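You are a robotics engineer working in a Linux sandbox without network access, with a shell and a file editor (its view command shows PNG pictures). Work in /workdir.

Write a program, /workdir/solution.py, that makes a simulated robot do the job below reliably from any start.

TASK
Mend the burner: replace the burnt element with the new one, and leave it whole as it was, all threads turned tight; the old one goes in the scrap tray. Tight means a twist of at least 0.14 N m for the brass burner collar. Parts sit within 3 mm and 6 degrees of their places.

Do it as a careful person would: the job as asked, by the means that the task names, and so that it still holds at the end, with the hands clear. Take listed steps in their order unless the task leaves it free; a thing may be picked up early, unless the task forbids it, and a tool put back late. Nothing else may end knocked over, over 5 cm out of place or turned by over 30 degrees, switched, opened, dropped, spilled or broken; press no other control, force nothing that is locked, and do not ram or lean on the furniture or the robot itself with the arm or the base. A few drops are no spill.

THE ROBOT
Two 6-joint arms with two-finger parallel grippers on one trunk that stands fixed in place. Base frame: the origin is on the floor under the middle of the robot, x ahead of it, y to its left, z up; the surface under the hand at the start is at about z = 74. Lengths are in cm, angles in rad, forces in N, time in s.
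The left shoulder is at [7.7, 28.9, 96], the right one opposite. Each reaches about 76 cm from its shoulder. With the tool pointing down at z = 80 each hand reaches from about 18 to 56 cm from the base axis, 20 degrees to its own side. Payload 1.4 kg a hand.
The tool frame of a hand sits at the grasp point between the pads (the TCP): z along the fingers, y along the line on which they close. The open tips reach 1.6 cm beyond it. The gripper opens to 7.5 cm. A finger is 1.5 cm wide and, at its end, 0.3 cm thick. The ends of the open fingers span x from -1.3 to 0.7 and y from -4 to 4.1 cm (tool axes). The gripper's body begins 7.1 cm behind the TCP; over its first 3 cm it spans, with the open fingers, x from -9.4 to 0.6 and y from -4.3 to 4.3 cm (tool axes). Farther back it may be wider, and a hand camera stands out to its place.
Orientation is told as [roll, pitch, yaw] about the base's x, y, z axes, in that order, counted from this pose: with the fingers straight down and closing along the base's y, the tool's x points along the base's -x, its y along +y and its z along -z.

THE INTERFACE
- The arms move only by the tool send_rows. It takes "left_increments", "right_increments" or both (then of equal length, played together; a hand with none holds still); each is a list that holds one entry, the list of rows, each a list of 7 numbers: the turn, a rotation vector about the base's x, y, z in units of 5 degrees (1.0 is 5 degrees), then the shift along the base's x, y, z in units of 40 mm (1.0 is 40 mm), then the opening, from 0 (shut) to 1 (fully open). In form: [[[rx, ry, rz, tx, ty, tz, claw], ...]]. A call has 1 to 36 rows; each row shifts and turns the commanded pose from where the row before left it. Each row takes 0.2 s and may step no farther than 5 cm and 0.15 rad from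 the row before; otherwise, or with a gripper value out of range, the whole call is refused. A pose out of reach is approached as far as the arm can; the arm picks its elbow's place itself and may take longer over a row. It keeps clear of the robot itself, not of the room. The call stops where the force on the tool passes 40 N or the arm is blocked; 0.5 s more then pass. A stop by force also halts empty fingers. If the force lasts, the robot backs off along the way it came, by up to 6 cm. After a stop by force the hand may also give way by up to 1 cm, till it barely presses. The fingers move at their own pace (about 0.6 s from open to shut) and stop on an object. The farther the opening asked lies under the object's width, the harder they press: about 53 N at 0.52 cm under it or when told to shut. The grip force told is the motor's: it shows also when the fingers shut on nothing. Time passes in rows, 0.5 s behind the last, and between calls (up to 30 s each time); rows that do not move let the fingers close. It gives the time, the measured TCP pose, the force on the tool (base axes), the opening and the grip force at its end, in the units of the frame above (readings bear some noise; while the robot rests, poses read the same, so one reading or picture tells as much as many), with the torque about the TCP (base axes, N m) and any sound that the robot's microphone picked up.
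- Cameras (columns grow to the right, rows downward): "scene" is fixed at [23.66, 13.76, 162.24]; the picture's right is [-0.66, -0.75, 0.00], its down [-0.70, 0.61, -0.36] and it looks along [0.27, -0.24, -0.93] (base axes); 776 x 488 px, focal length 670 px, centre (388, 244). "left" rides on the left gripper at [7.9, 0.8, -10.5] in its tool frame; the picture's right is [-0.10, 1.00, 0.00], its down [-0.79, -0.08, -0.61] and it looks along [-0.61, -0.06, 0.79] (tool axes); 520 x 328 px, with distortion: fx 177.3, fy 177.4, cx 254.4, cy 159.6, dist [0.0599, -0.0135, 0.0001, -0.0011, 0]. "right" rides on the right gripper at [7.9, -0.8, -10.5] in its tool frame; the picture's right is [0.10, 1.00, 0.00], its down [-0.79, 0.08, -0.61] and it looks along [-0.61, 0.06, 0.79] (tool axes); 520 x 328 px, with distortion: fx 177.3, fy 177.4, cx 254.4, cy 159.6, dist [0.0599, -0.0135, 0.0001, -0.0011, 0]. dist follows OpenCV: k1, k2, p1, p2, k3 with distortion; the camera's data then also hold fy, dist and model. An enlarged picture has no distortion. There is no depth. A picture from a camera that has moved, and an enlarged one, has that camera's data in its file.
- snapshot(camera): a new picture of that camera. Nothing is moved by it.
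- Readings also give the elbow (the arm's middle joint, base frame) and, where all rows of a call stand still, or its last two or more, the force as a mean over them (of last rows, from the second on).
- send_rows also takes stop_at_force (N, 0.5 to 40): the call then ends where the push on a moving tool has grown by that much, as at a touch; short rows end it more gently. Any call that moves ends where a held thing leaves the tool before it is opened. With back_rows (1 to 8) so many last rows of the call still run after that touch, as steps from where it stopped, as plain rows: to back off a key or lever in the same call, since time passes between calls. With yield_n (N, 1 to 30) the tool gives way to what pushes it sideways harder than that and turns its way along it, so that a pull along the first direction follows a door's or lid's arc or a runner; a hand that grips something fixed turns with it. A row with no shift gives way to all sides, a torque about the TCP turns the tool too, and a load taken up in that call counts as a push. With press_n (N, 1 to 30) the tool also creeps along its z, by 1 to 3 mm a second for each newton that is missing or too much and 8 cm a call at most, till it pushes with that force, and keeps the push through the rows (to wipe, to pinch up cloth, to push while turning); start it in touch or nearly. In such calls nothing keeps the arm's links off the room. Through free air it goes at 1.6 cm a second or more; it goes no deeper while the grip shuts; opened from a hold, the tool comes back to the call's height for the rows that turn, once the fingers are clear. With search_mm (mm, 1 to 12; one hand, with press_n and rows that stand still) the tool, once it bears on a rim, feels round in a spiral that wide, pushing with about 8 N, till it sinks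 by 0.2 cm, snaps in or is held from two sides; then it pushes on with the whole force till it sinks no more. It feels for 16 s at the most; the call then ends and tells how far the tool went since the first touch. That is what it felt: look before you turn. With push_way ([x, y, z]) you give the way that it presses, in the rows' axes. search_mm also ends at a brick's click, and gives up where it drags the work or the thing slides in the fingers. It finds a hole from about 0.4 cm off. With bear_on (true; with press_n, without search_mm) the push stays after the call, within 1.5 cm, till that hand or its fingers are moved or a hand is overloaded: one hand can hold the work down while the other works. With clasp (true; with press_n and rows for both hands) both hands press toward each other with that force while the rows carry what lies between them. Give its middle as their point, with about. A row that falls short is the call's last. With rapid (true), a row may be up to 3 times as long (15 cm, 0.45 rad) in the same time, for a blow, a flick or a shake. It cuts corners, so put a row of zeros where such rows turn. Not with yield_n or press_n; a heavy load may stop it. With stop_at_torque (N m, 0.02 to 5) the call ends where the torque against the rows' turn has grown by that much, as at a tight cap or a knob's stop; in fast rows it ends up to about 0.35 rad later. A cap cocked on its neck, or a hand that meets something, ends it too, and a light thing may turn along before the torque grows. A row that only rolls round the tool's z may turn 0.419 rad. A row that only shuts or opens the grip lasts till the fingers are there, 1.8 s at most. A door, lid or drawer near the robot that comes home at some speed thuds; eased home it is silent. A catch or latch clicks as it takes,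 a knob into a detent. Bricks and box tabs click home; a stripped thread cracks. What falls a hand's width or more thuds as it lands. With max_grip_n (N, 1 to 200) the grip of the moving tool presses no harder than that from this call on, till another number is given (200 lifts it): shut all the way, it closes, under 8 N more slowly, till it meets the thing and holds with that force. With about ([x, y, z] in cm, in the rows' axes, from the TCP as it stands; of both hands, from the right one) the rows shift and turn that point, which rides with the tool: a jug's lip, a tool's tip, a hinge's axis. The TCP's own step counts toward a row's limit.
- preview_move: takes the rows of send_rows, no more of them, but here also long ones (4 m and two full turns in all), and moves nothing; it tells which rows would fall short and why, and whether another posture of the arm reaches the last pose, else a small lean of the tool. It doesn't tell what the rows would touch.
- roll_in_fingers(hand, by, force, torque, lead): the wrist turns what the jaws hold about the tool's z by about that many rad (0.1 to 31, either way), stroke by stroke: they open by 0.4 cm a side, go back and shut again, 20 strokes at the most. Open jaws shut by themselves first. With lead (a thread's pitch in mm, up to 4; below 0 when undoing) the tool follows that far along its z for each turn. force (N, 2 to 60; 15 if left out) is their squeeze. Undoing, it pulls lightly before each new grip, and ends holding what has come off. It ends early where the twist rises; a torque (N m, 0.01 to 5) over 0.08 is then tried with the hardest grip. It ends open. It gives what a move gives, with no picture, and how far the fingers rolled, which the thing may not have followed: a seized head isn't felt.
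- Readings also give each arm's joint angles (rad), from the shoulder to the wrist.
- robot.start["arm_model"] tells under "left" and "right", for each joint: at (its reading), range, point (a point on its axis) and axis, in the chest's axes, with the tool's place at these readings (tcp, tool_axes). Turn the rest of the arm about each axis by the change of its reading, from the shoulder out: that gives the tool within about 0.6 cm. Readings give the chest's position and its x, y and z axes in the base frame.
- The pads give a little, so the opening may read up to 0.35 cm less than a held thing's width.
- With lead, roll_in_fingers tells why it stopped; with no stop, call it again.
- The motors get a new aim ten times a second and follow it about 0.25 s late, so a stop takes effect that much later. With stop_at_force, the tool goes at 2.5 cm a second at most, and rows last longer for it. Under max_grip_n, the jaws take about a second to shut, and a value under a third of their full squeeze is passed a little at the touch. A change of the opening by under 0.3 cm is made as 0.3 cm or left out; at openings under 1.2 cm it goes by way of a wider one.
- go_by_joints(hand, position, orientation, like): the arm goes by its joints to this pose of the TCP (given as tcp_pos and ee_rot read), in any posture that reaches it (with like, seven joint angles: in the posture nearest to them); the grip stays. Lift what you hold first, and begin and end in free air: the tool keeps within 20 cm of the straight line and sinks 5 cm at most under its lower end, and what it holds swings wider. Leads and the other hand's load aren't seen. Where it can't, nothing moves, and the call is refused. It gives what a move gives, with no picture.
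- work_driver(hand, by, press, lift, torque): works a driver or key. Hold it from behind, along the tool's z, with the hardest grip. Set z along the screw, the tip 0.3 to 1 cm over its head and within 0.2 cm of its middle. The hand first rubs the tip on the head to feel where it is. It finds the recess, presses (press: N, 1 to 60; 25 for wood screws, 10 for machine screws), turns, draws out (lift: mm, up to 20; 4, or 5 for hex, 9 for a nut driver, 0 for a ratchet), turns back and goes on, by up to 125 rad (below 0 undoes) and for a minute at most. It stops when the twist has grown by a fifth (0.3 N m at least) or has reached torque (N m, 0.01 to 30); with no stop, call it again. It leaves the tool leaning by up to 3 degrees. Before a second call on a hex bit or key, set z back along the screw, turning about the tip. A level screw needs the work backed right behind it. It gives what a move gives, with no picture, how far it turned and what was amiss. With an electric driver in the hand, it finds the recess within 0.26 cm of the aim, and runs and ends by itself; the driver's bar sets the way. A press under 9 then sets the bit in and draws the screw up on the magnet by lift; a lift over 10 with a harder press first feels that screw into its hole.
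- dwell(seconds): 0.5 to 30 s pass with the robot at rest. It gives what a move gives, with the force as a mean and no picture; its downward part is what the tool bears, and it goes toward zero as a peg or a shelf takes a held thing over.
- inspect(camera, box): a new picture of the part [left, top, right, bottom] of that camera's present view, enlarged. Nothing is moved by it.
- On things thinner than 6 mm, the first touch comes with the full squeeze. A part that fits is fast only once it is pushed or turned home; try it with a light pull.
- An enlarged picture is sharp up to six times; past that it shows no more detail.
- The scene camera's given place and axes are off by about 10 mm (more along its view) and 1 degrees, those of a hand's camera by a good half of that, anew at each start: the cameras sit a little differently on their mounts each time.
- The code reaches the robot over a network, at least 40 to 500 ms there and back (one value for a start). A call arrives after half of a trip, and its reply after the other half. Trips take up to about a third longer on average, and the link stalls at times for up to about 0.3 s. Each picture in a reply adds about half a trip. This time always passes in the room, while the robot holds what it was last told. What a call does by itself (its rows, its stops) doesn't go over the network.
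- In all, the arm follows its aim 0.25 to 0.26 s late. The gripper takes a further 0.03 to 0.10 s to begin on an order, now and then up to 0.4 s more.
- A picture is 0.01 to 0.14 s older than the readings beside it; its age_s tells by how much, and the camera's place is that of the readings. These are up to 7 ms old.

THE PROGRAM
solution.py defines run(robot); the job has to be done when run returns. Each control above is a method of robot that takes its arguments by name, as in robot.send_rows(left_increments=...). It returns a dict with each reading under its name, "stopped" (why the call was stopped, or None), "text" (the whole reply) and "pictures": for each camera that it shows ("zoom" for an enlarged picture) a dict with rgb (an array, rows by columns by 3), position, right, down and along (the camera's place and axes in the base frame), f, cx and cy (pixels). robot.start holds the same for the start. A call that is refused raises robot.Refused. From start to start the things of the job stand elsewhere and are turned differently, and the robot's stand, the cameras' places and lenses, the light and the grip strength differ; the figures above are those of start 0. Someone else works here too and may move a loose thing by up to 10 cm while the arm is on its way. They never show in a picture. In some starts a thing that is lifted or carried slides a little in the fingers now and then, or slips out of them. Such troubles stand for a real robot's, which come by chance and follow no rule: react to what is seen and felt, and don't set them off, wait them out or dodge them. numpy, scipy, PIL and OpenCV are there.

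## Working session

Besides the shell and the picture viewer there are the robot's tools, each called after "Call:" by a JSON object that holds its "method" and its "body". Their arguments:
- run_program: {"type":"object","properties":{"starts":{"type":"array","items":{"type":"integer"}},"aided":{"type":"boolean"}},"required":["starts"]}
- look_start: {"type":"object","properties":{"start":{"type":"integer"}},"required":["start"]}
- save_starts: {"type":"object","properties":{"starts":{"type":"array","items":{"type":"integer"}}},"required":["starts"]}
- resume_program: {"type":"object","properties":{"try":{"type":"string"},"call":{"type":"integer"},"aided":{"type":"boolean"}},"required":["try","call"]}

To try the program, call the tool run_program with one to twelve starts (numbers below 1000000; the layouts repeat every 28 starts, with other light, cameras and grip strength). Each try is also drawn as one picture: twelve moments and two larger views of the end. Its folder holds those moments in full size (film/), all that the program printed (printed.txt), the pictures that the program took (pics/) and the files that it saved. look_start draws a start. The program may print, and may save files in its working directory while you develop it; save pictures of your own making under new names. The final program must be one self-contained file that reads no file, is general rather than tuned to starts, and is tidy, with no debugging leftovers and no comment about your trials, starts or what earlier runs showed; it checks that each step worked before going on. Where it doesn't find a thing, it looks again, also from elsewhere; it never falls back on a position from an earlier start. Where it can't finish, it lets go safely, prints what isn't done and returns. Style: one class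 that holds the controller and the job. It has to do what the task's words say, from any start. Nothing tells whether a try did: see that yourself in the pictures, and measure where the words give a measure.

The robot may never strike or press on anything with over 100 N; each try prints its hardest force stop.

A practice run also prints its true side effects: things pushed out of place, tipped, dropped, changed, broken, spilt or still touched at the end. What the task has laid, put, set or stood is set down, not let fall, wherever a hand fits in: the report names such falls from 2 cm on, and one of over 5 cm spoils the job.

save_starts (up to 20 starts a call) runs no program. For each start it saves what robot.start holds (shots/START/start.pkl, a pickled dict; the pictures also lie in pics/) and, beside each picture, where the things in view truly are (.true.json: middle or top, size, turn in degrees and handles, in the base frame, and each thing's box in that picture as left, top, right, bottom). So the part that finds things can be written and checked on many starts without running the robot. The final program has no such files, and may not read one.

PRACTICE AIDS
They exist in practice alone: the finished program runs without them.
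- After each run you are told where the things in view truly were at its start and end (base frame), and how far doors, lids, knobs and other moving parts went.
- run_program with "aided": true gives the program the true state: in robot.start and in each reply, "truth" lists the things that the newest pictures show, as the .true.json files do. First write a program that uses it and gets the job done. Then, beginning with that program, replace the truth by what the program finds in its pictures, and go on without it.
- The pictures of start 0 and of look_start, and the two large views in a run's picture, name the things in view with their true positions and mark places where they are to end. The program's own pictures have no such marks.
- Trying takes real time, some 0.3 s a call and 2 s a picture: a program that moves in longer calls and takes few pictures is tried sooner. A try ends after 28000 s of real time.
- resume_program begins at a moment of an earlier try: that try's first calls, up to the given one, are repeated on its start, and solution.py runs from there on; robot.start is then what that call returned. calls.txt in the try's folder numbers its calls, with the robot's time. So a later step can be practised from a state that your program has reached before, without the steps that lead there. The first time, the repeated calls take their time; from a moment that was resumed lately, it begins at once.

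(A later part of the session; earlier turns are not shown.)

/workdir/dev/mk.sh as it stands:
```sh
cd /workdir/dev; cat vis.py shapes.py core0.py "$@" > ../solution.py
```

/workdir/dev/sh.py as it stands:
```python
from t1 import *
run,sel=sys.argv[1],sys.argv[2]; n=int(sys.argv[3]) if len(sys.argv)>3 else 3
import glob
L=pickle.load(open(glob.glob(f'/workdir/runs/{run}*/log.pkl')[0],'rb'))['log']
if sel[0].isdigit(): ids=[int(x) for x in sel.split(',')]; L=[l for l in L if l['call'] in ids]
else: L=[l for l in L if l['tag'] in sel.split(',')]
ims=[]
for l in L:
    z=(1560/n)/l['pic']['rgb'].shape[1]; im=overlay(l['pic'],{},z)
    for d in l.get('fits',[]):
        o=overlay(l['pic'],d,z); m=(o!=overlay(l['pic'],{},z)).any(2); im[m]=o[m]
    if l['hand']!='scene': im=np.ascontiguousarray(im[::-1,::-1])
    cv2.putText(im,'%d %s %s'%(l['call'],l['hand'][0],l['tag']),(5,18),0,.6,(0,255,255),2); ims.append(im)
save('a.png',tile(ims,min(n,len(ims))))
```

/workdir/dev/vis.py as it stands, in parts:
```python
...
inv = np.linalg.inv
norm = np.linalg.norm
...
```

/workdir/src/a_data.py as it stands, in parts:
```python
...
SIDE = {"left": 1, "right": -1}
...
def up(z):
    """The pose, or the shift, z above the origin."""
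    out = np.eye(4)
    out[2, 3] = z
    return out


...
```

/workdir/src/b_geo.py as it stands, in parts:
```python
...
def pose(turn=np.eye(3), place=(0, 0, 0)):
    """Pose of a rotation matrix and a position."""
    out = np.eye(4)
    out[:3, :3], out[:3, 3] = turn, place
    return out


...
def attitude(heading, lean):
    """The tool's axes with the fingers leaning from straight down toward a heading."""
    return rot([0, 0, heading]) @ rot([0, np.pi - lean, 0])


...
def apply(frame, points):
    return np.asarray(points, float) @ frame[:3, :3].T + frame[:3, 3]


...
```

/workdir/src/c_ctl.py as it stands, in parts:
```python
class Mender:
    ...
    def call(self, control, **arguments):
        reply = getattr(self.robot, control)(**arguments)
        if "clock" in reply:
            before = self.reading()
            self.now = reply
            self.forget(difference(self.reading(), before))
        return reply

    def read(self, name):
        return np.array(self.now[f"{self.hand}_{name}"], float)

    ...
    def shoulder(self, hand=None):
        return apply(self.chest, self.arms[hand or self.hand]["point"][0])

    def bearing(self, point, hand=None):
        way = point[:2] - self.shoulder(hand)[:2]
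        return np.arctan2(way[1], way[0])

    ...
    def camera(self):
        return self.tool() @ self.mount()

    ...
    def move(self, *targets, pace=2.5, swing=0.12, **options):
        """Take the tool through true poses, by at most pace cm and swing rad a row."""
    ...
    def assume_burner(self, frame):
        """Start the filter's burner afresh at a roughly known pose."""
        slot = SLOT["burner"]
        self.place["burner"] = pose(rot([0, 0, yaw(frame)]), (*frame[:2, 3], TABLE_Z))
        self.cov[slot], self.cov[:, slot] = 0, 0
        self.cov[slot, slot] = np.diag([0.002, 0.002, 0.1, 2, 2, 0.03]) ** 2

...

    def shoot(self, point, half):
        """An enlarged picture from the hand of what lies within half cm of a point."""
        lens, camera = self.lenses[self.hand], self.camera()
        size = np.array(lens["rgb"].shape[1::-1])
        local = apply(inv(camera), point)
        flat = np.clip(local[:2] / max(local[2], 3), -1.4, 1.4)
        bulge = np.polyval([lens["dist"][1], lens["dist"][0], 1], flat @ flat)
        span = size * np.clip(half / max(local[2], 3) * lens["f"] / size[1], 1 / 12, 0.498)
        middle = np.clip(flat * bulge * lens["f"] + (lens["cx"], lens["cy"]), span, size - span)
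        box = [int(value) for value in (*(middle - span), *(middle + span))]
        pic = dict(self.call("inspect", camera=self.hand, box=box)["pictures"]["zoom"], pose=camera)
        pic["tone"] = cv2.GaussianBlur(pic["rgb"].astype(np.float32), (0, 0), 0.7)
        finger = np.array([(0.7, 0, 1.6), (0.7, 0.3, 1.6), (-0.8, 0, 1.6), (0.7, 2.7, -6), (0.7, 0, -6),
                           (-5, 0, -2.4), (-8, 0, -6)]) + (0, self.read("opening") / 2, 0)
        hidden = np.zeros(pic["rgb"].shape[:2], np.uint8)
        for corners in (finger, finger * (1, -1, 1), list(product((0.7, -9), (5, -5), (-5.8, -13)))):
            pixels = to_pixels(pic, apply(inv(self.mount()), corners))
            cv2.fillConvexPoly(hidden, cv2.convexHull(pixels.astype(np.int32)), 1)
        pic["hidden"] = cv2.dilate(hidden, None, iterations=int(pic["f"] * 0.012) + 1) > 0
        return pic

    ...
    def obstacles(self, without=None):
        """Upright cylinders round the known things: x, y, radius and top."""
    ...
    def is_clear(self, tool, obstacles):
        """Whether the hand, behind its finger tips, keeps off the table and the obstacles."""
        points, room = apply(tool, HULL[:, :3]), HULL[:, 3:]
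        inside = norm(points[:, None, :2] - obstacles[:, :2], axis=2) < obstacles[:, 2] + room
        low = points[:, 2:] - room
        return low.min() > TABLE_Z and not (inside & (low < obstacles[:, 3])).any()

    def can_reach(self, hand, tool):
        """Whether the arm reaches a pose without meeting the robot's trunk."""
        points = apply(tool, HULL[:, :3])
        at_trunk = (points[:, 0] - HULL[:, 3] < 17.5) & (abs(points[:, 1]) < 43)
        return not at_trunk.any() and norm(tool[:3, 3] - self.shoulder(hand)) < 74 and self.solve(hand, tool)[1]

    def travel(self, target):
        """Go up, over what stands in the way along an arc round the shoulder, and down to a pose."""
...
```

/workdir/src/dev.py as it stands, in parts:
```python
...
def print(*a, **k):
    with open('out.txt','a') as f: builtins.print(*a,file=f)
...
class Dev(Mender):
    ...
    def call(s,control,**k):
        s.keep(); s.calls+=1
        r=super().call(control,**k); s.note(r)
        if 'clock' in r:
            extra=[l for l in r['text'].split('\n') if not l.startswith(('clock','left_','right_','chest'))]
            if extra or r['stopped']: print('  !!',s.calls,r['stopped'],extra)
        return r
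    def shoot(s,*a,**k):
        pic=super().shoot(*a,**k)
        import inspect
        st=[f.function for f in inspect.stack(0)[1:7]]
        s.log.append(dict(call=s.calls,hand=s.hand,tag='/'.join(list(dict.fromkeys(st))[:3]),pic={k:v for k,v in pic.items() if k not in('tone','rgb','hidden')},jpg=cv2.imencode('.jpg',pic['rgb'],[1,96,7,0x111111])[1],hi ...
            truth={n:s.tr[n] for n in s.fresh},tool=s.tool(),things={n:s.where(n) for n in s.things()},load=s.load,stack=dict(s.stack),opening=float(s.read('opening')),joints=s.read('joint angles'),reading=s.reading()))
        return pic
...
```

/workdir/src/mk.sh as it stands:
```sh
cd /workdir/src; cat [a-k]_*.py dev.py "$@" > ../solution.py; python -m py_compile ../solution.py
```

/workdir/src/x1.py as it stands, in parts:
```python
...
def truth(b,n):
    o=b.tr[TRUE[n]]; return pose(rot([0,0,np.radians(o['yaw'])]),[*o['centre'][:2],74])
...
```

```bash
cd /workdir/src; cat ../runs/015_start3/out.txt | cut -c1-170
```

```text
  !! 1 None ["left joints allow a turn about the tool's z of: [2.094, -2.269]"]
  !! 2 None ["right joints allow a turn about the tool's z of: [2.094, -2.094]"]
   obs 4 burner  0.82  [ 41.92 -12.27  74.  ] t0.0 y-111 true [41.1, -12.4, 77.1] t0 y-110 err [0.82 0.13 0.  ]
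  !! 5 None ["right joints allow a turn about the tool's z of: [1.047, -3.142]"]
   obs 7 burner  0.78  [ 41.8  -12.28  74.  ] t0.0 y-111 true [41.1, -12.4, 77.1] t0 y-110 err [0.7  0.12 0.  ]
  !! 8 None ["right joints allow a turn about the tool's z of: [3.142, -1.047]"]
   obs 10 burner  0.77  [ 41.66 -12.17  74.  ] t0.0 y-110 true [41.1, -12.4, 77.1] t0 y-110 err [0.56 0.23 0.  ]
  !! 11 None ["right joints allow a turn about the tool's z of: [2.094, -2.094]"]
   obs 13 burner  0.82  [ 41.6  -12.15  74.  ] t0.0 y-110 true [41.1, -12.4, 77.1] t0 y-110 err [0.5  0.25 0.  ]
  !! 14 None ["right joints allow a turn about the tool's z of: [2.094, -2.094]"]
   obs 16 burner  0.81  [ 41.57 -12.1   74.  ] t0.0 y-110 true [41.1, -12.4, 77.1] t0 y-110 err [0.47 0.3  0.  ]
  !! 17 None ["right joints allow a turn about the tool's z of: [2.094, -2.094]"]
   obs 18 burner  0.75  [ 41.56 -12.08  74.  ] t0.0 y-110 true [41.1, -12.4, 77.1] t0 y-110 err [0.46 0.32 0.  ]
  !! 19 None ["right joints allow a turn about the tool's z of: [2.094, -2.094]"]
   obs 20 burner  0.74  [ 41.54 -12.05  74.  ] t0.0 y-109 true [41.1, -12.4, 77.1] t0 y-110 err [ 0.44  0.35 -0.  ]
  !! 21 None ["right joints allow a turn about the tool's z of: [2.094, -2.094]"]
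  !! 22 None ["right joints allow a turn about the tool's z of: [2.094, -2.094]"]
  !! 23 None ["right joints allow a turn about the tool's z of: [2.094, -2.094]"]
  !! 24 None ["right joints allow a turn about the tool's z of: [2.094, -2.094]"]
grip dome 24 45.2 r [ 41.32 -12.27  89.29] F [-1.13, -0.31, -0.43] M [-0.03, -0.04, -0.02] op 1.26 25.6
   obs 25 dome H 0.62  [ 41.65 -12.14  83.66] t1.2 y-109 true [41.1, -12.5, 86.5] t0 y-110 err [0.49 0.35 0.06]
  !! 26 None ["right joints allow a turn about the tool's z of: [2.094, -2.094]"]
lift 26 49.0 r [ 41.12 -12.33  91.85] F [-0.61, -0.41, -1.99] M [-0.01, 0.01, 0.0] op 1.26 26.0
   obs 27 dome H 0.72  [ 41.42 -12.19  86.21] t0.8 y-109 true [40.9, -12.6, 89.0] t1 y-110 err [0.48 0.4  0.11]
  !! 28 None ["right joints allow a turn about the tool's z of: [2.094, -2.094]"]
  !! 29 None ["right joints allow a turn about the tool's z of: [2.094, -2.094]"]
   obs 30 dome H 0.50  [ 47.07 -25.96  76.26] t0.9 y-131 true [46.6, -26.3, 79.2] t1 y-131 err [ 0.47  0.29 -0.04]
  !! 31 None ["right joints allow a turn about the tool's z of: [2.094, -2.094]"]
  !! 32 None ["right joints allow a turn about the tool's z of: [2.094, -2.094]"]
 down lag 0.14 32 59.8 r [ 46.77 -26.05  79.95] F [0.25, -0.09, 1.03] M [0.03, 0.0, -0.03] op 1.26 25.5
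  !! 33 None ["right joints allow a turn about the tool's z of: [2.094, -2.094]"]
 down lag 0.11 33 61.3 r [ 46.71 -26.03  79.67] F [0.09, -0.26, 0.4] M [-0.02, 0.05, 0.0] op 1.26 26.3
  !! 34 None ["right joints allow a turn about the tool's z of: [2.094, -2.094]"]
 down lag 0.36 34 63.1 r [ 46.86 -26.    79.67] F [-0.27, -0.17, 2.44] M [0.03, 0.0, 0.03] op 1.26 24.8
  !! 35 None ["right joints allow a turn about the tool's z of: [2.094, -2.094]"]
 down lag 0.60 35 64.7 r [ 46.86 -25.99  79.66] F [0.36, -0.21, 4.15] M [0.05, 0.0, 0.01] op 1.26 26.1
   obs 36 dome H 0.40  [ 46.98 -26.02  74.04] t0.6 y-130 true [46.6, -26.5, 76.9] t1 y-131 err [0.41 0.48 0.04]
  !! 37 None ["right joints allow a turn about the tool's z of: [2.094, -2.094]"]
   obs 38 dome  0.57  [ 46.84 -26.09  74.06] t0.9 y-130 true [46.6, -26.5, 76.9] t0 y-131 err [0.27 0.45 0.06]
  !! 39 None ["right joints allow a turn about the tool's z of: [2.094, -2.094]"]
   obs 40 dome  0.54  [ 46.97 -26.13  74.12] t0.7 y-130 true [46.6, -26.5, 76.9] t0 y-131 err [0.4  0.4  0.12]
  !! 41 None ["right joints allow a turn about the tool's z of: [2.094, -2.094]"]
  !! 42 None ["right joints allow a turn about the tool's z of: [2.094, -2.094]"]
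   obs 43 burner  0.79  [ 41.55 -11.93  74.  ] t0.0 y-109 true [41.1, -12.4, 77.1] t0 y-110 err [ 0.45  0.47 -0.  ]
  !! 44 None ["right joints allow a turn about the tool's z of: [2.094, -2.094]"]
   obs 45 burner  0.68  [ 41.53 -11.89  74.  ] t0.1 y-109 true [41.1, -12.4, 77.1] t0 y-110 err [ 0.44  0.51 -0.  ]
  !! 46 None ["right joints allow a turn about the tool's z of: [2.094, -2.094]"]
  !! 47 None ["right joints allow a turn about the tool's z of: [2.094, -2.094]"]
  !! 48 None ["right joints allow a turn about the tool's z of: [2.094, -2.094]"]
  !! 49 None ["right joints allow a turn about the tool's z of: [2.094, -2.094]"]
  !! 50 None ["right joints allow a turn about the tool's z of: [1.222, -2.967]"]
  !! 51 None ["right joints allow a turn about the tool's z of: [1.222, -2.967]"]
  !! 52 None ["right joints allow a turn about the tool's z of: [1.222, -2.967]"]
  !! 53 None ["right joints allow a turn about the tool's z of: [1.222, -2.967]"]
  !! 54 None ["right joints allow a turn about the tool's z of: [1.222, -2.967]"]
  loosen -18.9 54 94.0 r [ 41.6  -11.96  82.  ] F [-0.4, 1.0, 0.4] M [0.22, -0.19, -0.26] op 5.85 34.4
  !! 55 None ["right joints allow a turn about the tool's z of: [1.396, -2.793]"]
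  loosen -15.0 55 95.5 r [ 41.64 -12.04  81.99] F [0.8, 3.1, 0.7] M [-0.3, 0.04, -0.25] op 5.85 35.0
  !! 56 None ["right joints allow a turn about the tool's z of: [1.396, -2.793]"]
  loosen -10.5 56 96.9 r [ 41.65 -12.03  81.99] F [1.2, 2.8, 1.0] M [-0.25, 0.0, -0.25] op 5.85 35.4
  !! 57 None ["right joints allow a turn about the tool's z of: [1.396, -2.618]"]
  loosen -6.5 57 98.3 r [ 41.64 -11.94  82.  ] F [1.9, 0.6, 2.0] M [-0.08, 0.11, -0.15] op 5.85 34.6
  !! 58 None ["right joints allow a turn about the tool's z of: [1.571, -2.618]"]
  loosen -2.1 58 99.7 r [ 41.64 -11.94  82.  ] F [1.6, 0.8, 1.7] M [-0.08, 0.1, -0.14] op 5.85 35.3
  !! 59 None ["right joints allow a turn about the tool's z of: [1.571, -2.618]"]
  loosen 2.2 59 101.1 r [ 41.68 -11.98  82.  ] F [-0.1, 1.9, 0.6] M [-0.12, -0.01, -0.11] op 5.85 34.1
  !! 60 None ["right joints allow a turn about the tool's z of: [1.745, -2.443]"]
  loosen 6.4 60 102.6 r [ 41.66 -11.94  82.01] F [2.2, 1.1, 0.4] M [-0.15, 0.11, -0.06] op 5.85 34.7
  !! 61 None ["right joints allow a turn about the tool's z of: [1.745, -2.443]"]
  loosen 10.3 61 104.0 r [ 41.67 -11.95  82.01] F [-0.4, 0.3, 1.2] M [-0.2, -0.08, -0.04] op 5.85 34.4
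  !! 62 None ["right joints allow a turn about the tool's z of: [2.967, -1.222]"]
stroke 0 62 107.3 r [ 41.52 -11.81  82.05] F [-1.4, 0.0, 0.3] M [-0.08, 0.01, -0.04] op 5.85 35.0
   obs 63 burner  0.75  [ 41.52 -11.87  74.  ] t0.1 y-109 true [41.1, -12.4, 77.1] t0 y-110 err [ 0.42  0.53 -0.  ]
   obs 64 collar S 0.69  [ 41.51 -11.85  79.27] t0.1 y-109 true [41.1, -12.4, 81.8] t0 y-19 err [0.41 0.55 0.02]
  !! 65 None ["right joints allow a turn about the tool's z of: [2.967, -1.222]"]
  !! 66 None ["right joints allow a turn about the tool's z of: [1.222, -2.967]"]
  !! 67 None ["right joints allow a turn about the tool's z of: [1.222, -2.967]"]
  !! 68 None ["right joints allow a turn about the tool's z of: [1.222, -2.967]"]
  !! 69 None ["right joints allow a turn about the tool's z of: [1.222, -2.967]"]
  !! 70 None ["right joints allow a turn about the tool's z of: [1.222, -2.967]"]
  !! 71 None ["right joints allow a turn about the tool's z of: [2.967, -1.222]"]
stroke 1 71 125.1 r [ 41.57 -11.85  82.29] F [-2.0, 0.3, 0.8] M [-0.07, -0.4, -0.03] op 5.85 34.7
  !! 72 None ["right joints allow a turn about the tool's z of: [2.967, -1.222]"]
  !! 73 None ["right joints allow a turn about the tool's z of: [1.222, -2.967]"]
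  !! 74 None ["right joints allow a turn about the tool's z of: [1.222, -2.967]"]
  !! 75 None ["right joints allow a turn about the tool's z of: [1.222, -2.967]"]
  !! 76 None ["right joints allow a turn about the tool's z of: [2.967, -1.222]"]
stroke 2 76 138.3 r [ 41.5  -11.89  82.21] F [-2.1, 0.4, 0.3] M [-0.08, -0.44, -0.07] op 5.85 34.4
  !! 77 None ["right joints allow a turn about the tool's z of: [2.967, -1.222]"]
  !! 78 None ["right joints allow a turn about the tool's z of: [1.222, -2.967]"]
  !! 79 None ["right joints allow a turn about the tool's z of: [1.222, -2.967]"]
  !! 80 None ["right joints allow a turn about the tool's z of: [1.222, -2.967]"]
  !! 81 None ["right joints allow a turn about the tool's z of: [1.222, -2.967]"]
  !! 82 None ["right joints allow a turn about the tool's z of: [1.222, -2.967]"]
  !! 83 None ["right joints allow a turn about the tool's z of: [2.967, -1.222]"]
stroke 3 83 154.4 r [ 41.51 -11.88  82.29] F [-3.2, 0.5, -0.1] M [-0.11, -0.4, -0.02] op 5.85 35.0
   obs 84 burner  0.77  [ 41.52 -11.84  74.  ] t0.1 y-109 true [41.1, -12.5, 77.1] t0 y-110 err [ 0.42  0.66 -0.  ]
   obs 85 collar S 0.72  [ 41.52 -11.83  79.47] t0.2 y-109 true [41.1, -12.5, 82.0] t0 y-103 err [0.42 0.67 0.02]
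  !! 86 None ["right joints allow a turn about the tool's z of: [2.967, -1.222]"]
  !! 87 None ["right joints allow a turn about the tool's z of: [1.222, -2.967]"]
  !! 88 None ["right joints allow a turn about the tool's z of: [1.222, -2.967]"]
  !! 89 None ["right joints allow a turn about the tool's z of: [1.222, -2.967]"]
  !! 90 None ["right joints allow a turn about the tool's z of: [2.967, -1.222]"]
stroke 4 90 169.6 r [ 41.47 -11.85  82.43] F [-1.7, -0.9, 0.2] M [0.0, -0.12, -0.05] op 5.81 34.8
  !! 91 None ["right joints allow a turn about the tool's z of: [2.967, -1.222]"]
  !! 92 None ["right joints allow a turn about the tool's z of: [1.222, -2.967]"]
  !! 93 None ["right joints allow a turn about the tool's z of: [1.222, -2.967]"]
  !! 94 None ["right joints allow a turn about the tool's z of: [1.222, -2.967]"]
  !! 95 None ["right joints allow a turn about the tool's z of: [1.222, -2.967]"]
  !! 96 None ["right joints allow a turn about the tool's z of: [1.222, -2.967]"]
  !! 97 None ["right joints allow a turn about the tool's z of: [2.967, -1.222]"]
stroke 5 97 185.9 r [ 41.57 -11.7   82.53] F [2.0, 2.2, 0.8] M [-0.07, -0.15, 0.0] op 5.77 34.5
  !! 98 None ["right joints allow a turn about the tool's z of: [2.967, -1.222]"]
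  !! 99 None ["right joints allow a turn about the tool's z of: [1.222, -2.967]"]
  !! 100 None ["right joints allow a turn about the tool's z of: [1.222, -2.967]"]
  !! 101 None ["right joints allow a turn about the tool's z of: [1.222, -2.967]"]
  !! 102 None ["right joints allow a turn about the tool's z of: [2.967, -1.222]"]
stroke 6 102 199.0 r [ 41.49 -11.83  82.53] F [-4.6, -1.5, 0.1] M [-0.03, -0.4, -0.07] op 5.77 34.4
   obs 103 burner  0.78  [ 41.5  -11.82  74.  ] t0.1 y-109 true [41.1, -12.5, 77.1] t0 y-110 err [ 0.4   0.67 -0.  ]
   obs 104 collar S 0.80  [ 41.49 -11.82  79.67] t0.2 y-109 true [41.1, -12.5, 82.2] t0 y172 err [0.39 0.69 0.02]
  !! 105 None ["right joints allow a turn about the tool's z of: [2.967, -1.222]"]
  !! 106 None ["right joints allow a turn about the tool's z of: [1.222, -2.967]"]
  !! 107 None ["right joints allow a turn about the tool's z of: [1.222, -2.967]"]
  !! 108 None ["right joints allow a turn about the tool's z of: [2.967, -1.222]"]
stroke 7 108 212.6 r [ 41.55 -11.76  82.69] F [-2.2, -0.3, -0.1] M [-0.25, -0.35, 0.01] op 5.74 35.3
  !! 109 None ["right joints allow a turn about the tool's z of: [2.967, -1.222]"]
  !! 110 None ["right joints allow a turn about the tool's z of: [1.222, -2.967]"]
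  !! 111 None ["right joints allow a turn about the tool's z of: [1.222, -2.967]"]
  !! 112 None ["right joints allow a turn about the tool's z of: [1.222, -2.967]"]
  !! 113 None ["right joints allow a turn about the tool's z of: [2.967, -1.222]"]
stroke 8 113 225.7 r [ 41.49 -11.89  82.61] F [-1.9, 0.9, 2.1] M [-0.17, -0.19, -0.04] op 5.77 34.0
  !! 114 None ["right joints allow a turn about the tool's z of: [2.967, -1.222]"]
  !! 115 None ["right joints allow a turn about the tool's z of: [1.222, -2.967]"]
  !! 116 None ["right joints allow a turn about the tool's z of: [1.222, -2.967]"]
  !! 117 None ["right joints allow a turn about the tool's z of: [1.222, -2.967]"]
  !! 118 None ["right joints allow a turn about the tool's z of: [1.222, -2.967]"]
  !! 119 None ["right joints allow a turn about the tool's z of: [2.967, -1.222]"]
stroke 9 119 240.2 r [ 41.54 -11.73  82.74] F [-3.1, -0.4, -0.5] M [-0.06, -0.28, 0.0] op 5.77 33.6
   obs 120 burner  0.77  [ 41.51 -11.8   74.  ] t0.1 y-109 true [41.1, -12.5, 77.1] t0 y-110 err [ 0.41  0.7  -0.  ]
   obs 121 collar S 0.78  [ 41.5  -11.82  79.88] t0.2 y-109 true [41.2, -12.5, 82.4] t0 y85 err [0.31 0.69 0.03]
  !! 122 None ["right joints allow a turn about the tool's z of: [2.967, -1.222]"]
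  !! 123 None ["right joints allow a turn about the tool's z of: [1.222, -2.967]"]
  !! 124 None ["right joints allow a turn about the tool's z of: [1.222, -2.967]"]
  !! 125 None ["right joints allow a turn about the tool's z of: [1.222, -2.967]"]
  !! 126 None ["right joints allow a turn about the tool's z of: [2.967, -1.222]"]
stroke 10 126 255.4 r [ 41.52 -11.88  82.78] F [-2.5, -0.7, 0.5] M [-0.11, -0.34, -0.02] op 5.77 34.6
  !! 127 None ["right joints allow a turn about the tool's z of: [2.967, -1.222]"]
  !! 128 None ["right joints allow a turn about the tool's z of: [1.222, -2.967]"]
  !! 129 None ["right joints allow a turn about the tool's z of: [1.222, -2.967]"]
  !! 130 None ["right joints allow a turn about the tool's z of: [2.967, -1.222]"]
stroke 11 130 267.2 r [ 41.49 -11.84  82.94] F [0.7, 1.0, 1.5] M [-0.08, 0.02, -0.02] op 5.77 34.0
  !! 131 None ["right joints allow a turn about the tool's z of: [2.967, -1.222]"]
pull 0.06 131 269.1 r [ 41.48 -11.83  83.  ] F [-2.48, -1.14, -1.55] M [0.02, -0.02, 0.0] op 5.77 34.7
  !! 132 None ["right joints allow a turn about the tool's z of: [2.967, -1.222]"]
  !! 133 None ["right joints allow a turn about the tool's z of: [2.967, -1.222]"]
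  !! 134 None ["right joints allow a turn about the tool's z of: [1.222, -2.967]"]
  !! 135 None ["right joints allow a turn about the tool's z of: [1.222, -2.967]"]
  !! 136 None ["right joints allow a turn about the tool's z of: [1.222, -2.967]"]
  !! 137 None ["right joints allow a turn about the tool's z of: [1.222, -2.967]"]
  !! 138 None ["right joints allow a turn about the tool's z of: [1.222, -2.967]"]
  !! 139 None ["right joints allow a turn about the tool's z of: [2.967, -1.222]"]
stroke 12 139 286.6 r [ 41.51 -11.96  82.91] F [-6.5, -2.6, -0.5] M [0.01, -0.1, -0.05] op 5.81 35.5
   obs 140 burner  0.72  [ 41.51 -11.81  74.  ] t0.1 y-109 true [41.1, -12.5, 77.1] t0 y-110 err [ 0.41  0.68 -0.  ]
   obs 141 collar S 0.79  [ 41.5  -11.85  80.05] t1.2 y-109 true [41.2, -12.5, 82.5] t1 y-3 err [0.34 0.67 0.1 ]
  !! 142 None ["right joints allow a turn about the tool's z of: [2.967, -1.222]"]
pull 0.15 142 290.3 r [ 41.49 -11.88  83.09] F [-0.61, -0.56, -3.33] M [0.01, -0.02, -0.02] op 5.81 36.0
  !! 143 None ["right joints allow a turn about the tool's z of: [2.967, -1.222]"]
  !! 144 None ["right joints allow a turn about the tool's z of: [2.967, -1.222]"]
  !! 145 None ["right joints allow a turn about the tool's z of: [1.222, -2.967]"]
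  !! 146 None ["right joints allow a turn about the tool's z of: [1.222, -2.967]"]
  !! 147 None ["right joints allow a turn about the tool's z of: [1.222, -2.967]"]
  !! 148 None ["right joints allow a turn about the tool's z of: [2.967, -1.222]"]
stroke 13 148 305.0 r [ 41.49 -11.87  82.95] F [-1.7, -0.5, 0.6] M [-0.07, -0.07, -0.04] op 5.85 35.4
  !! 149 None ["right joints allow a turn about the tool's z of: [2.967, -1.222]"]
pull 0.15 149 306.7 r [ 41.47 -11.88  83.09] F [-0.14, 0.01, -1.76] M [0.06, -0.02, -0.04] op 5.85 35.5
  !! 150 None ["right joints allow a turn about the tool's z of: [2.967, -1.222]"]
  !! 151 None ["right joints allow a turn about the tool's z of: [2.967, -1.222]"]
  !! 152 None ["right joints allow a turn about the tool's z of: [1.222, -2.967]"]
  !! 153 None ["right joints allow a turn about the tool's z of: [1.222, -2.967]"]
  !! 154 None ["right joints allow a turn about the tool's z of: [2.967, -1.222]"]
stroke 14 154 320.0 r [ 41.47 -11.73  83.1 ] F [-2.1, 0.3, -0.2] M [0.05, -0.08, -0.01] op 5.85 35.4
  !! 155 None ["right joints allow a turn about the tool's z of: [2.967, -1.222]"]
pull 0.13 155 321.8 r [ 41.49 -11.75  83.22] F [-1.9, -1.45, -2.22] M [0.04, 0.02, -0.02] op 5.85 35.2
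  !! 156 None ["right joints allow a turn about the tool's z of: [2.967, -1.222]"]
  !! 157 None ["right joints allow a turn about the tool's z of: [2.967, -1.222]"]
  !! 158 None ["right joints allow a turn about the tool's z of: [1.222, -2.967]"]
  !! 159 None ["right joints allow a turn about the tool's z of: [1.222, -2.967]"]
  !! 160 None ["right joints allow a turn about the tool's z of: [2.967, -1.222]"]
stroke 15 160 335.1 r [ 41.52 -11.83  83.12] F [2.7, 1.1, -0.4] M [0.0, -0.02, -0.07] op 5.85 34.9
   obs 161 burner  0.61  [ 41.51 -11.78  74.  ] t0.1 y-109 true [41.1, -12.5, 77.1] t0 y-110 err [ 0.41  0.72 -0.  ]
   obs 162 collar S 0.82  [ 41.5  -11.81  80.01] t0.9 y-109 true [41.2, -12.5, 82.5] t1 y-89 err [0.34 0.72 0.06]
  !! 163 None ["right joints allow a turn about the tool's z of: [2.967, -1.222]"]
pull 0.04 163 338.8 r [ 41.52 -11.94  83.16] F [-2.11, -0.49, -2.57] M [0.01, 0.01, -0.05] op 5.85 35.1
  !! 164 None ["right joints allow a turn about the tool's z of: [2.967, -1.222]"]
  !! 165 None ["right joints allow a turn about the tool's z of: [2.967, -1.222]"]
grip collar 165 341.8 r [ 41.53 -11.93  83.11] F [0.05, 0.34, 0.52] M [-0.02, 0.0, -0.02] op 5.85 35.5
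   obs 166 collar H 0.82  [ 41.52 -11.86  80.  ] t1.0 y-109 true [41.2, -12.5, 82.5] t1 y-89 err [0.35 0.67 0.05]
  !! 167 None ["right joints allow a turn about the tool's z of: [2.967, -1.222]"]
lift 167 346.2 r [ 41.54 -11.95  87.09] F [0.16, 0.04, -2.86] M [0.02, 0.01, -0.05] op 5.85 35.5
   obs 168 collar H 0.88  [ 41.5  -11.89  83.97] t1.5 y-109 true [41.2, -12.5, 86.5] t2 y-89 err [0.36 0.65 0.02]
  !! 169 None ["right joints allow a turn about the tool's z of: [2.094, -2.094]"]
  !! 170 None ["right joints allow a turn about the tool's z of: [2.094, -2.094]"]
  !! 171 None ["right joints allow a turn about the tool's z of: [2.094, -2.094]"]
   obs 172 collar H 0.54  [ 38.54 -25.99  76.23] t1.2 y-175 true [38.0, -26.3, 79.0] t1 y-155 err [ 0.59  0.34 -0.22]
  !! 173 None ["right joints allow a turn about the tool's z of: [2.094, -2.094]"]
  !! 174 None ["right joints allow a turn about the tool's z of: [2.094, -2.094]"]
 down lag 0.02 174 359.7 r [ 38.32 -25.92  77.6 ] F [0.05, 0.44, -0.43] M [-0.01, 0.02, 0.01] op 5.85 35.2
  !! 175 None ["right joints allow a turn about the tool's z of: [2.094, -2.094]"]
 down lag 0.17 175 361.3 r [ 38.33 -25.99  77.5 ] F [-0.3, 0.96, 1.63] M [-0.11, 0.01, -0.02] op 5.85 35.2
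  !! 176 None ["right joints allow a turn about the tool's z of: [2.094, -2.094]"]
 down lag 0.40 176 363.0 r [ 38.34 -25.98  77.48] F [-2.55, 0.39, 3.44] M [-0.07, 0.03, 0.01] op 5.85 34.7
   obs 177 collar H 0.54  [ 38.45 -25.87  74.22] t0.9 y-175 true [37.8, -26.3, 77.0] t2 y-155 err [ 0.66  0.39 -0.23]
  !! 178 None ["right joints allow a turn about the tool's z of: [2.094, -2.094]"]
   obs 179 collar  0.35 FAIL [ 38.45 -25.87  74.22] t0.9 y-175 true [37.8, -26.3, 76.5] t0 y-155 err [0.66 0.39 0.27]
  !! 180 None ["right joints allow a turn about the tool's z of: [2.094, -2.094]"]
   obs 181 collar  0.38 FAIL [ 38.45 -25.87  74.22] t0.9 y-175 true [37.8, -26.3, 76.5] t0 y-155 err [0.66 0.39 0.27]
  !! 182 None ["right joints allow a turn about the tool's z of: [2.094, -2.094]"]
  !! 183 None ["right joints allow a turn about the tool's z of: [2.094, -2.094]"]
   obs 184 burner  0.55  [ 41.51 -11.79  74.  ] t0.1 y-109 true [41.1, -12.5, 77.1] t0 y-110 err [ 0.41  0.71 -0.  ]
  !! 185 None ["right joints allow a turn about the tool's z of: [2.094, -2.094]"]
   obs 186 burner  0.57  [ 41.53 -11.82  74.  ] t0.1 y-109 true [41.1, -12.5, 77.1] t0 y-110 err [ 0.43  0.67 -0.  ]
  !! 187 None ["right joints allow a turn about the tool's z of: [2.094, -2.094]"]
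  !! 188 None ["right joints allow a turn about the tool's z of: [2.094, -2.094]"]
  !! 189 None ["right joints allow a turn about the tool's z of: [2.094, -2.094]"]
  !! 190 None ["right joints allow a turn about the tool's z of: [2.094, -2.094]"]
grip guard 190 385.3 r [ 41.34 -12.01  82.47] F [-1.27, -0.59, -0.39] M [0.04, -0.01, -0.01] op 4.62 17.3
   obs 191 guard H 0.83  [ 41.52 -11.91  80.37] t0.6 y-109 true [41.2, -12.5, 81.1] t0 y-110 err [0.32 0.59 0.12]
  !! 192 None ["right joints allow a turn about the tool's z of: [2.094, -2.094]"]
lift 192 389.1 r [ 41.23 -12.01  85.05] F [0.76, 0.29, -1.76] M [0.05, 0.0, 0.03] op 4.62 17.9
   obs 193 guard H 0.85  [ 41.39 -11.93  82.95] t0.9 y-109 true [41.1, -12.5, 83.6] t1 y-110 err [0.31 0.58 0.2 ]
  !! 194 None ["right joints allow a turn about the tool's z of: [2.094, -2.094]"]
  !! 195 None ["right joints allow a turn about the tool's z of: [2.094, -2.094]"]
   obs 196 guard H 0.88  [52.14 -1.72 76.23] t0.2 y-105 true [51.9, -2.6, 76.8] t1 y-106 err [0.24 0.88 0.28]
  !! 197 None ["right joints allow a turn about the tool's z of: [2.094, -2.094]"]
  !! 198 None ["right joints allow a turn about the tool's z of: [2.094, -2.094]"]
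 down lag 0.04 198 399.7 r [51.69 -2.15 76.41] F [-0.03, 0.18, 0.32] M [0.0, 0.03, 0.0] op 4.62 17.0
  !! 199 None ["right joints allow a turn about the tool's z of: [2.094, -2.094]"]
 down lag 0.26 199 401.3 r [51.75 -2.13 76.38] F [0.52, 0.49, 1.1] M [-0.05, 0.09, -0.04] op 4.62 17.2
  !! 200 None ["right joints allow a turn about the tool's z of: [2.094, -2.094]"]
 down lag 0.50 200 402.9 r [51.74 -2.13 76.37] F [-1.79, -1.09, 2.03] M [-0.04, 0.09, 0.01] op 4.62 17.6
   obs 201 guard H 0.97  [51.9  -2.03 74.29] t0.2 y-105 true [51.6, -2.8, 74.9] t0 y-106 err [0.3  0.77 0.24]
  !! 202 None ["right joints allow a turn about the tool's z of: [2.094, -2.094]"]
   obs 203 guard  0.86  [51.96 -2.05 74.25] t0.3 y-105 true [51.6, -2.8, 74.9] t0 y-106 err [0.37 0.75 0.2 ]
  !! 204 None ["right joints allow a turn about the tool's z of: [2.094, -2.094]"]
   obs 205 guard  0.90  [51.92 -2.05 74.3 ] t0.4 y-105 true [51.6, -2.8, 74.9] t0 y-106 err [0.33 0.76 0.25]
  !! 206 None ["right joints allow a turn about the tool's z of: [2.094, -2.094]"]
  !! 207 None ["right joints allow a turn about the tool's z of: [2.094, -2.094]"]
   obs 208 burner  0.74  [ 41.54 -11.86  74.  ] t0.1 y-110 true [41.1, -12.5, 77.1] t0 y-110 err [ 0.44  0.64 -0.  ]
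  !! 209 None ["right joints allow a turn about the tool's z of: [2.094, -2.094]"]
   obs 210 burner  0.60  [ 41.55 -11.89  74.  ] t0.1 y-110 true [41.1, -12.5, 77.1] t0 y-110 err [ 0.45  0.6  -0.  ]
  !! 211 None ["right joints allow a turn about the tool's z of: [2.094, -2.094]"]
  !! 212 None ["right joints allow a turn about the tool's z of: [2.094, -2.094]"]
  !! 213 None ["right joints allow a turn about the tool's z of: [2.094, -2.094]"]
  !! 214 None ["right joints allow a turn about the tool's z of: [2.094, -2.094]"]
grip old 214 423.8 r [ 41.11 -12.1   82.08] F [0.19, 0.15, -0.02] M [0.03, -0.03, -0.01] op 3.51 35.1
   obs 215 old H 0.43  [ 41.54 -11.86  79.2 ] t0.2 y-110 true [41.1, -12.5, 80.4] t0 y-110 err [ 0.44  0.63 -0.  ]
  !! 216 None ["right joints allow a turn about the tool's z of: [2.094, -2.094]"]
lift 216 427.8 r [ 40.92 -12.21  84.59] F [-0.05, -0.03, -1.58] M [-0.03, -0.02, 0.0] op 3.51 35.4
   obs 217 old H 0.61  [ 41.38 -11.95  81.67] t0.8 y-110 true [40.8, -12.6, 82.9] t1 y-110 err [ 0.59  0.65 -0.03]
  !! 218 None ["right joints allow a turn about the tool's z of: [2.094, -2.094]"]
  !! 219 None ["right joints allow a turn about the tool's z of: [2.094, -2.094]"]
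   obs 220 old H 0.89  [37.36  8.08 76.46] t0.2 y-86 true [37.2, 7.1, 77.4] t1 y-87 err [0.17 0.98 0.26]
  !! 221 None ["right joints allow a turn about the tool's z of: [2.094, -2.094]"]
  !! 222 None ["right joints allow a turn about the tool's z of: [2.094, -2.094]"]
 down lag 0.17 222 438.6 r [37.03  7.61 77.92] F [0.12, 0.31, 0.79] M [-0.01, -0.01, -0.01] op 3.51 34.7
  !! 223 None ["right joints allow a turn about the tool's z of: [2.094, -2.094]"]
 down lag 0.11 223 440.2 r [36.97  7.63 77.61] F [0.57, 0.27, 1.06] M [-0.03, -0.01, -0.05] op 3.51 35.2
  !! 224 None ["right joints allow a turn about the tool's z of: [2.094, -2.094]"]
 down lag 0.32 224 441.8 r [37.03  7.65 77.57] F [0.31, 0.22, 1.09] M [-0.02, 0.03, -0.05] op 3.51 34.7
  !! 225 None ["right joints allow a turn about the tool's z of: [2.094, -2.094]"]
 down lag 0.55 225 443.5 r [37.05  7.79 77.54] F [0.15, 0.4, 1.62] M [0.0, 0.01, 0.0] op 3.51 35.7
   obs 226 old H 0.95  [37.44  8.29 74.63] t0.8 y-86 true [37.3, 7.3, 75.6] t1 y-87 err [0.13 0.97 0.23]
  !! 227 None ["right joints allow a turn about the tool's z of: [2.094, -2.094]"]
   obs 228 old  0.92  [37.44  8.21 74.68] t0.5 y-86 true [37.3, 7.3, 75.6] t0 y-87 err [0.14 0.9  0.28]
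  !! 229 None ["right joints allow a turn about the tool's z of: [2.094, -2.094]"]
   obs 230 old  0.96  [37.42  8.16 74.71] t0.8 y-86 true [37.3, 7.3, 75.6] t1 y-87 err [0.14 0.85 0.3 ]
  !! 231 None ["right joints allow a turn about the tool's z of: [1.396, -2.793]"]
  !! 232 None ["right joints allow a turn about the tool's z of: [1.396, -2.793]"]
   obs 233 new  0.17 FAIL [ 31.1 -42.3  74. ] t0.0 y-106 true [31.1, -42.3, 75.2] t0 y-106 err [0. 0. 0.]
  !! 234 None ["right joints allow a turn about the tool's z of: [1.396, -2.793]"]
   obs 235 new  0.08 FAIL [ 31.1 -42.3  74. ] t0.0 y-106 true [31.1, -42.3, 75.2] t0 y-106 err [0. 0. 0.]
  !! 236 None ["right joints allow a turn about the tool's z of: [1.396, -2.793]"]
  !! 237 None ["right joints allow a turn about the tool's z of: [1.396, -2.793]"]
  !! 238 None ["right joints allow a turn about the tool's z of: [1.396, -0.873]"]
  !! 239 None ["right joints allow a turn about the tool's z of: [1.396, -0.873]"]
grip new 239 468.5 r [ 30.61 -41.79  76.83] F [0.05, 0.25, -0.07] M [-0.03, 0.02, -0.01] op 3.63 34.2
   obs 240 new H 0.14 FAIL [ 31.1 -42.3  74. ] t0.0 y-106 true [30.2, -41.8, 75.1] t30 y-106 err [ 0.9 -0.5  0.1]
  !! 241 None ["right joints allow a turn about the tool's z of: [1.396, -2.793]"]
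lift 241 472.3 r [ 30.36 -41.75  79.6 ] F [0.15, 0.18, -2.24] M [-0.01, 0.01, -0.01] op 3.63 36.2
   obs 242 new H 0.25 FAIL [ 30.83 -42.25  76.77] t0.4 y-106 true [29.9, -41.8, 77.9] t30 y-105 err [ 0.94 -0.45  0.07]
MARK 242
END calls 242 clock 472.3 real 615 cpu 17
```

```bash
cd /workdir/src; sed -i "s/('clock','left_','right_','chest'))\]/('clock','left_','right_','chest','left joints','right joints'))]/" dev.py; python sh.py 015 30,36,172,179,191,201,215,233,235,240,242,168 4; ls ../runs/015_start3; du -sh ../runs/015_start3; df -h /workdir | tail -1
```

```text
calls.txt
film
film.png
log.pkl
out.txt
pics
printed.txt
solution.py
45M	../runs/015_start3
/dev/vda        252G  1.8G   80G   3% /
```

View /workdir/view/a.png

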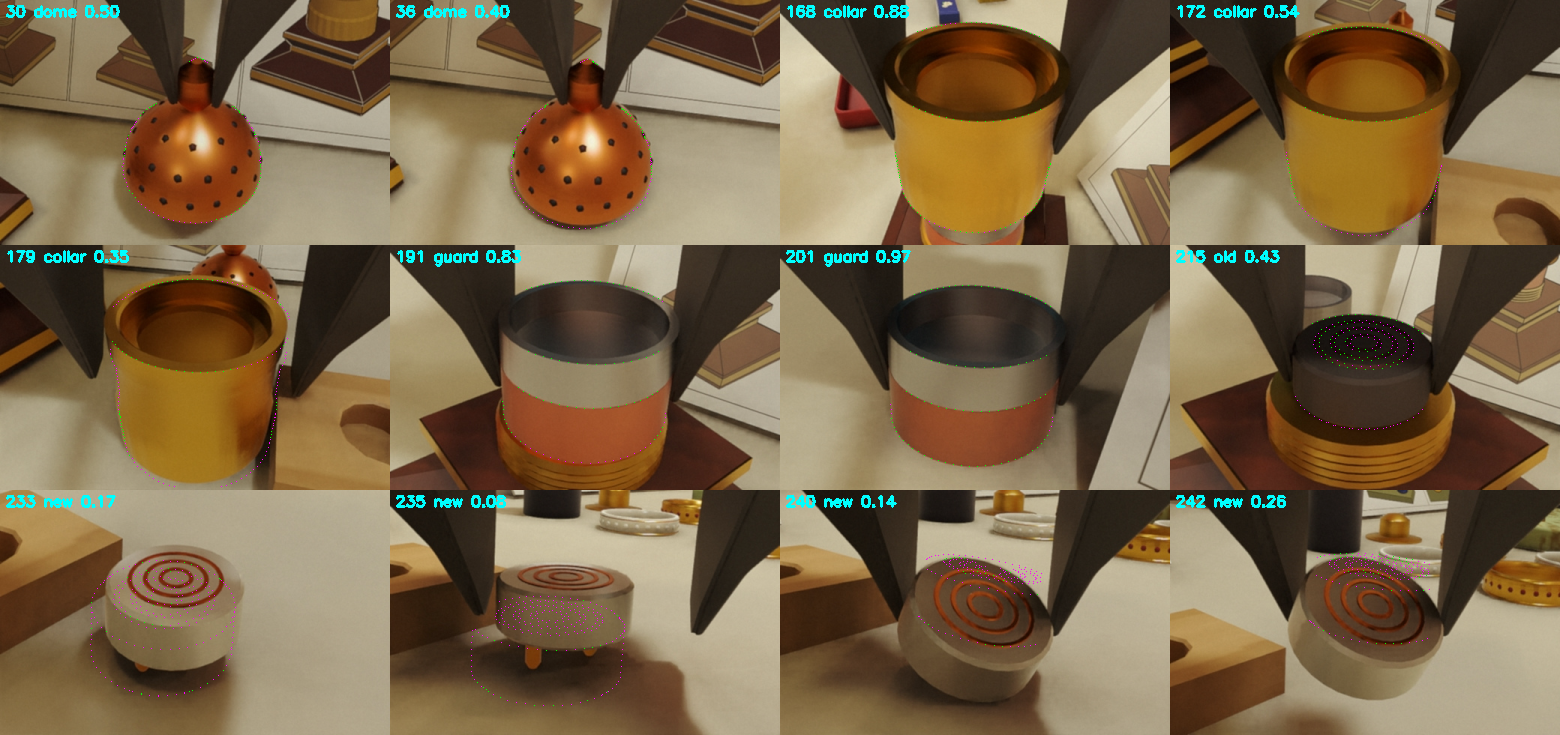

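```bash
cd /workdir/src; python - <<'EOF'
import re
s=open('c_ctl.py').read()
s=s.replace('''        lens, camera = self.lenses[self.hand], self.camera()
        size = np.array(lens["rgb"].shape[1::-1])
        local = apply(inv(camera), point)
''','''        lens = self.lenses[self.hand]
        size = np.array(lens["rgb"].shape[1::-1])
        local = apply(inv(self.camera()), point)
''').replace('''        box = [int(value) for value in (*(middle - span), *(middle + span))]
        pic = dict(self.call("inspect", camera=self.hand, box=box)["pictures"]["zoom"], pose=camera)
''','''        return self.picture([int(value) for value in (*(middle - span), *(middle + span))])

    def picture(self, box):
        """A part of the hand camera's view, with the camera's true pose and a mask of the hand."""
        pic = dict(self.call("inspect", camera=self.hand, box=box)["pictures"]["zoom"], pose=self.camera())
''')
open('c_ctl.py','w').write(s)
s=open('dev.py').read()
s=s.replace("def shoot(s","def picture(s").replace("super().shoot(","super().picture(").replace("inspect.stack(0)[1:7]]","inspect.stack(0)[1:8] if f.function!='shoot']")
open('dev.py','w').write(s)
EOF
sed -n '1,6p' x1.py > x2.py; cat >> x2.py <<'EOF'
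def job(b):
    for h in SIDE:
        b.hand=h; b.claw[h]=0.15; b.move(pose(attitude(0,.2),(30.5,22*SIDE[h],104)),pace=4)
    for h in SIDE:
        b.hand=h; b.picture([0,0,520,328])
        for top in (219,138):
            for left in (28,173,318): b.picture([left,top,left+173,top+109])
    b.assume_burner(truth(b,'burner')); b.place['new']=truth(b,'new'); p=b.place['new'][:3,3]
    b.hand=h=min(SIDE,key=lambda h:norm(p-b.shoulder(h))); b.claw[h]=1
    for z,lean in((14,.5),(6,.7)):
        for dh in(0,.5,-.5,1,-1):
            g=pose(attitude(b.bearing(p)+dh,lean),p+(0,0,z+2.5))
            if b.can_reach(h,g) and b.is_clear(up(-2)@g,b.obstacles()):
                b.travel(g); b.shoot(p+(0,0,1.5),5); b.log[-1]['name']='new'; break
EOF
sh mk.sh x2.py; cd ../dev; python -c "
from common import *
for s in range(28):
    t=truth(s); f=lambda n:'(%3.0f,%3.0f)'%tuple(t[n]['centre'][:2]) if n in t else '(  ?,  ?)'
    g=''
    if 'spares block' in t and 'new element' in t:
        k=t['spares block']; a=np.radians(k['yaw']); d=np.subtract(t['new element']['centre'],k['centre'])[:2]@[[np.cos(a),-np.sin(a)],[np.sin(a),np.cos(a)]]; g='%.1f'%(np.linalg.norm(np.maximum(abs(d)-(7,2.8),0))-1.8)
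    print(s,'B',f('incense burner'),'N',f('new element'),'T',f('scrap tray'),'K',f('spares block'),g,end=' | ' if s%2==0 else '\n')
"
```

```text
0 B ( 49, -8) N ( 41,-19) T ( 60,  8) K ( 29,-24) 3.7 | 1 B ( 47, -8) N ( 51,-38) T ( 37,  8) K ( 37,-36) 8.9
2 B ( 43,-12) N ( 54,-21) T ( 42, 13) K ( 42,-32) 7.6 | 3 B ( 41,-12) N ( 31,-42) T ( 37,  8) K ( 37,-36) 1.6
4 B ( 45,-11) N ( 59,-18) T ( 47,  8) K ( 47,-36) 12.8 | 5 B ( 38,-13) N ( 41,-32) T ( 32,  8) K ( 32,-36) 4.1
6 B ( 40,-10) N ( 36,-48) T ( 42,  8) K ( 42,-36) 3.4 | 7 B ( 46,-11) N ( 39,-28) T ( 52,  8) K ( 52,-36) 8.4
8 B ( 48, -9) N ( 65,-29) T ( 42, 11) K (  ?,  ?)  | 9 B ( 46,  6) N ( 49, -8) T ( 60, -5) K ( 36,-17) 7.2
10 B ( 50,-18) N ( 52,-56) T ( 52,  3) K ( 52,-42) 5.2 | 11 B ( 47,-17) N ( 30,-17) T ( 37,  8) K ( 37,-36) 11.5
12 B ( 50,-12) N ( 60,-31) T ( 52, 13) K ( 52,-32) 3.2 | 13 B ( 40,-15) N ( 46,-31) T ( 37,  8) K ( 37,-36) 4.3
14 B ( 47, -6) N ( 36,-14) T ( 60,  8) K ( 29,-24) 2.7 | 15 B ( 46,-13) N ( 59,-47) T ( 47,  8) K ( 47,-36) 7.5
16 B ( 30,-14) N ( 52,-30) T ( 46, -8) K ( 37,-32) 10.3 | 17 B ( 54,-20) N ( 34,-40) T ( 47,  8) K ( 47,-36) 8.3
18 B ( 50,  8) N ( 33,  5) T ( 47, 23) K ( 47,-22) 20.3 | 19 B ( 42,-20) N ( 29,-46) T ( 37,  8) K ( 37,-36) 4.5
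20 B ( 37, 10) N ( 57, 18) T ( 44, 28) K ( 56,  4) 6.3 | 21 B ( 45, -8) N ( 60, -4) T ( 35, 11) K ( 66,-21) 8.2
22 B ( 47,-13) N ( 43,-24) T ( 47,  8) K ( 47,-36) 3.9 | 23 B ( 39,-16) N ( 37,-28) T ( 42,  8) K ( 42,-36) 1.3
24 B ( 33,-15) N ( 46,-40) T ( 35, -0) K ( 37,-32) 4.2 | 25 B ( 46,-10) N ( 38,-49) T ( 47,  8) K ( 47,-36) 7.0
26 B ( 48,-14) N ( 60,-34) T ( 52, 13) K ( 52,-32) 3.3 | 27 B ( 39, -9) N ( 51,-18) T ( 42,  8) K ( 42,-36) 11.1Sorry: IndentationError: expected an indented block after function definition on line 820 (solution.py, line 821)
```

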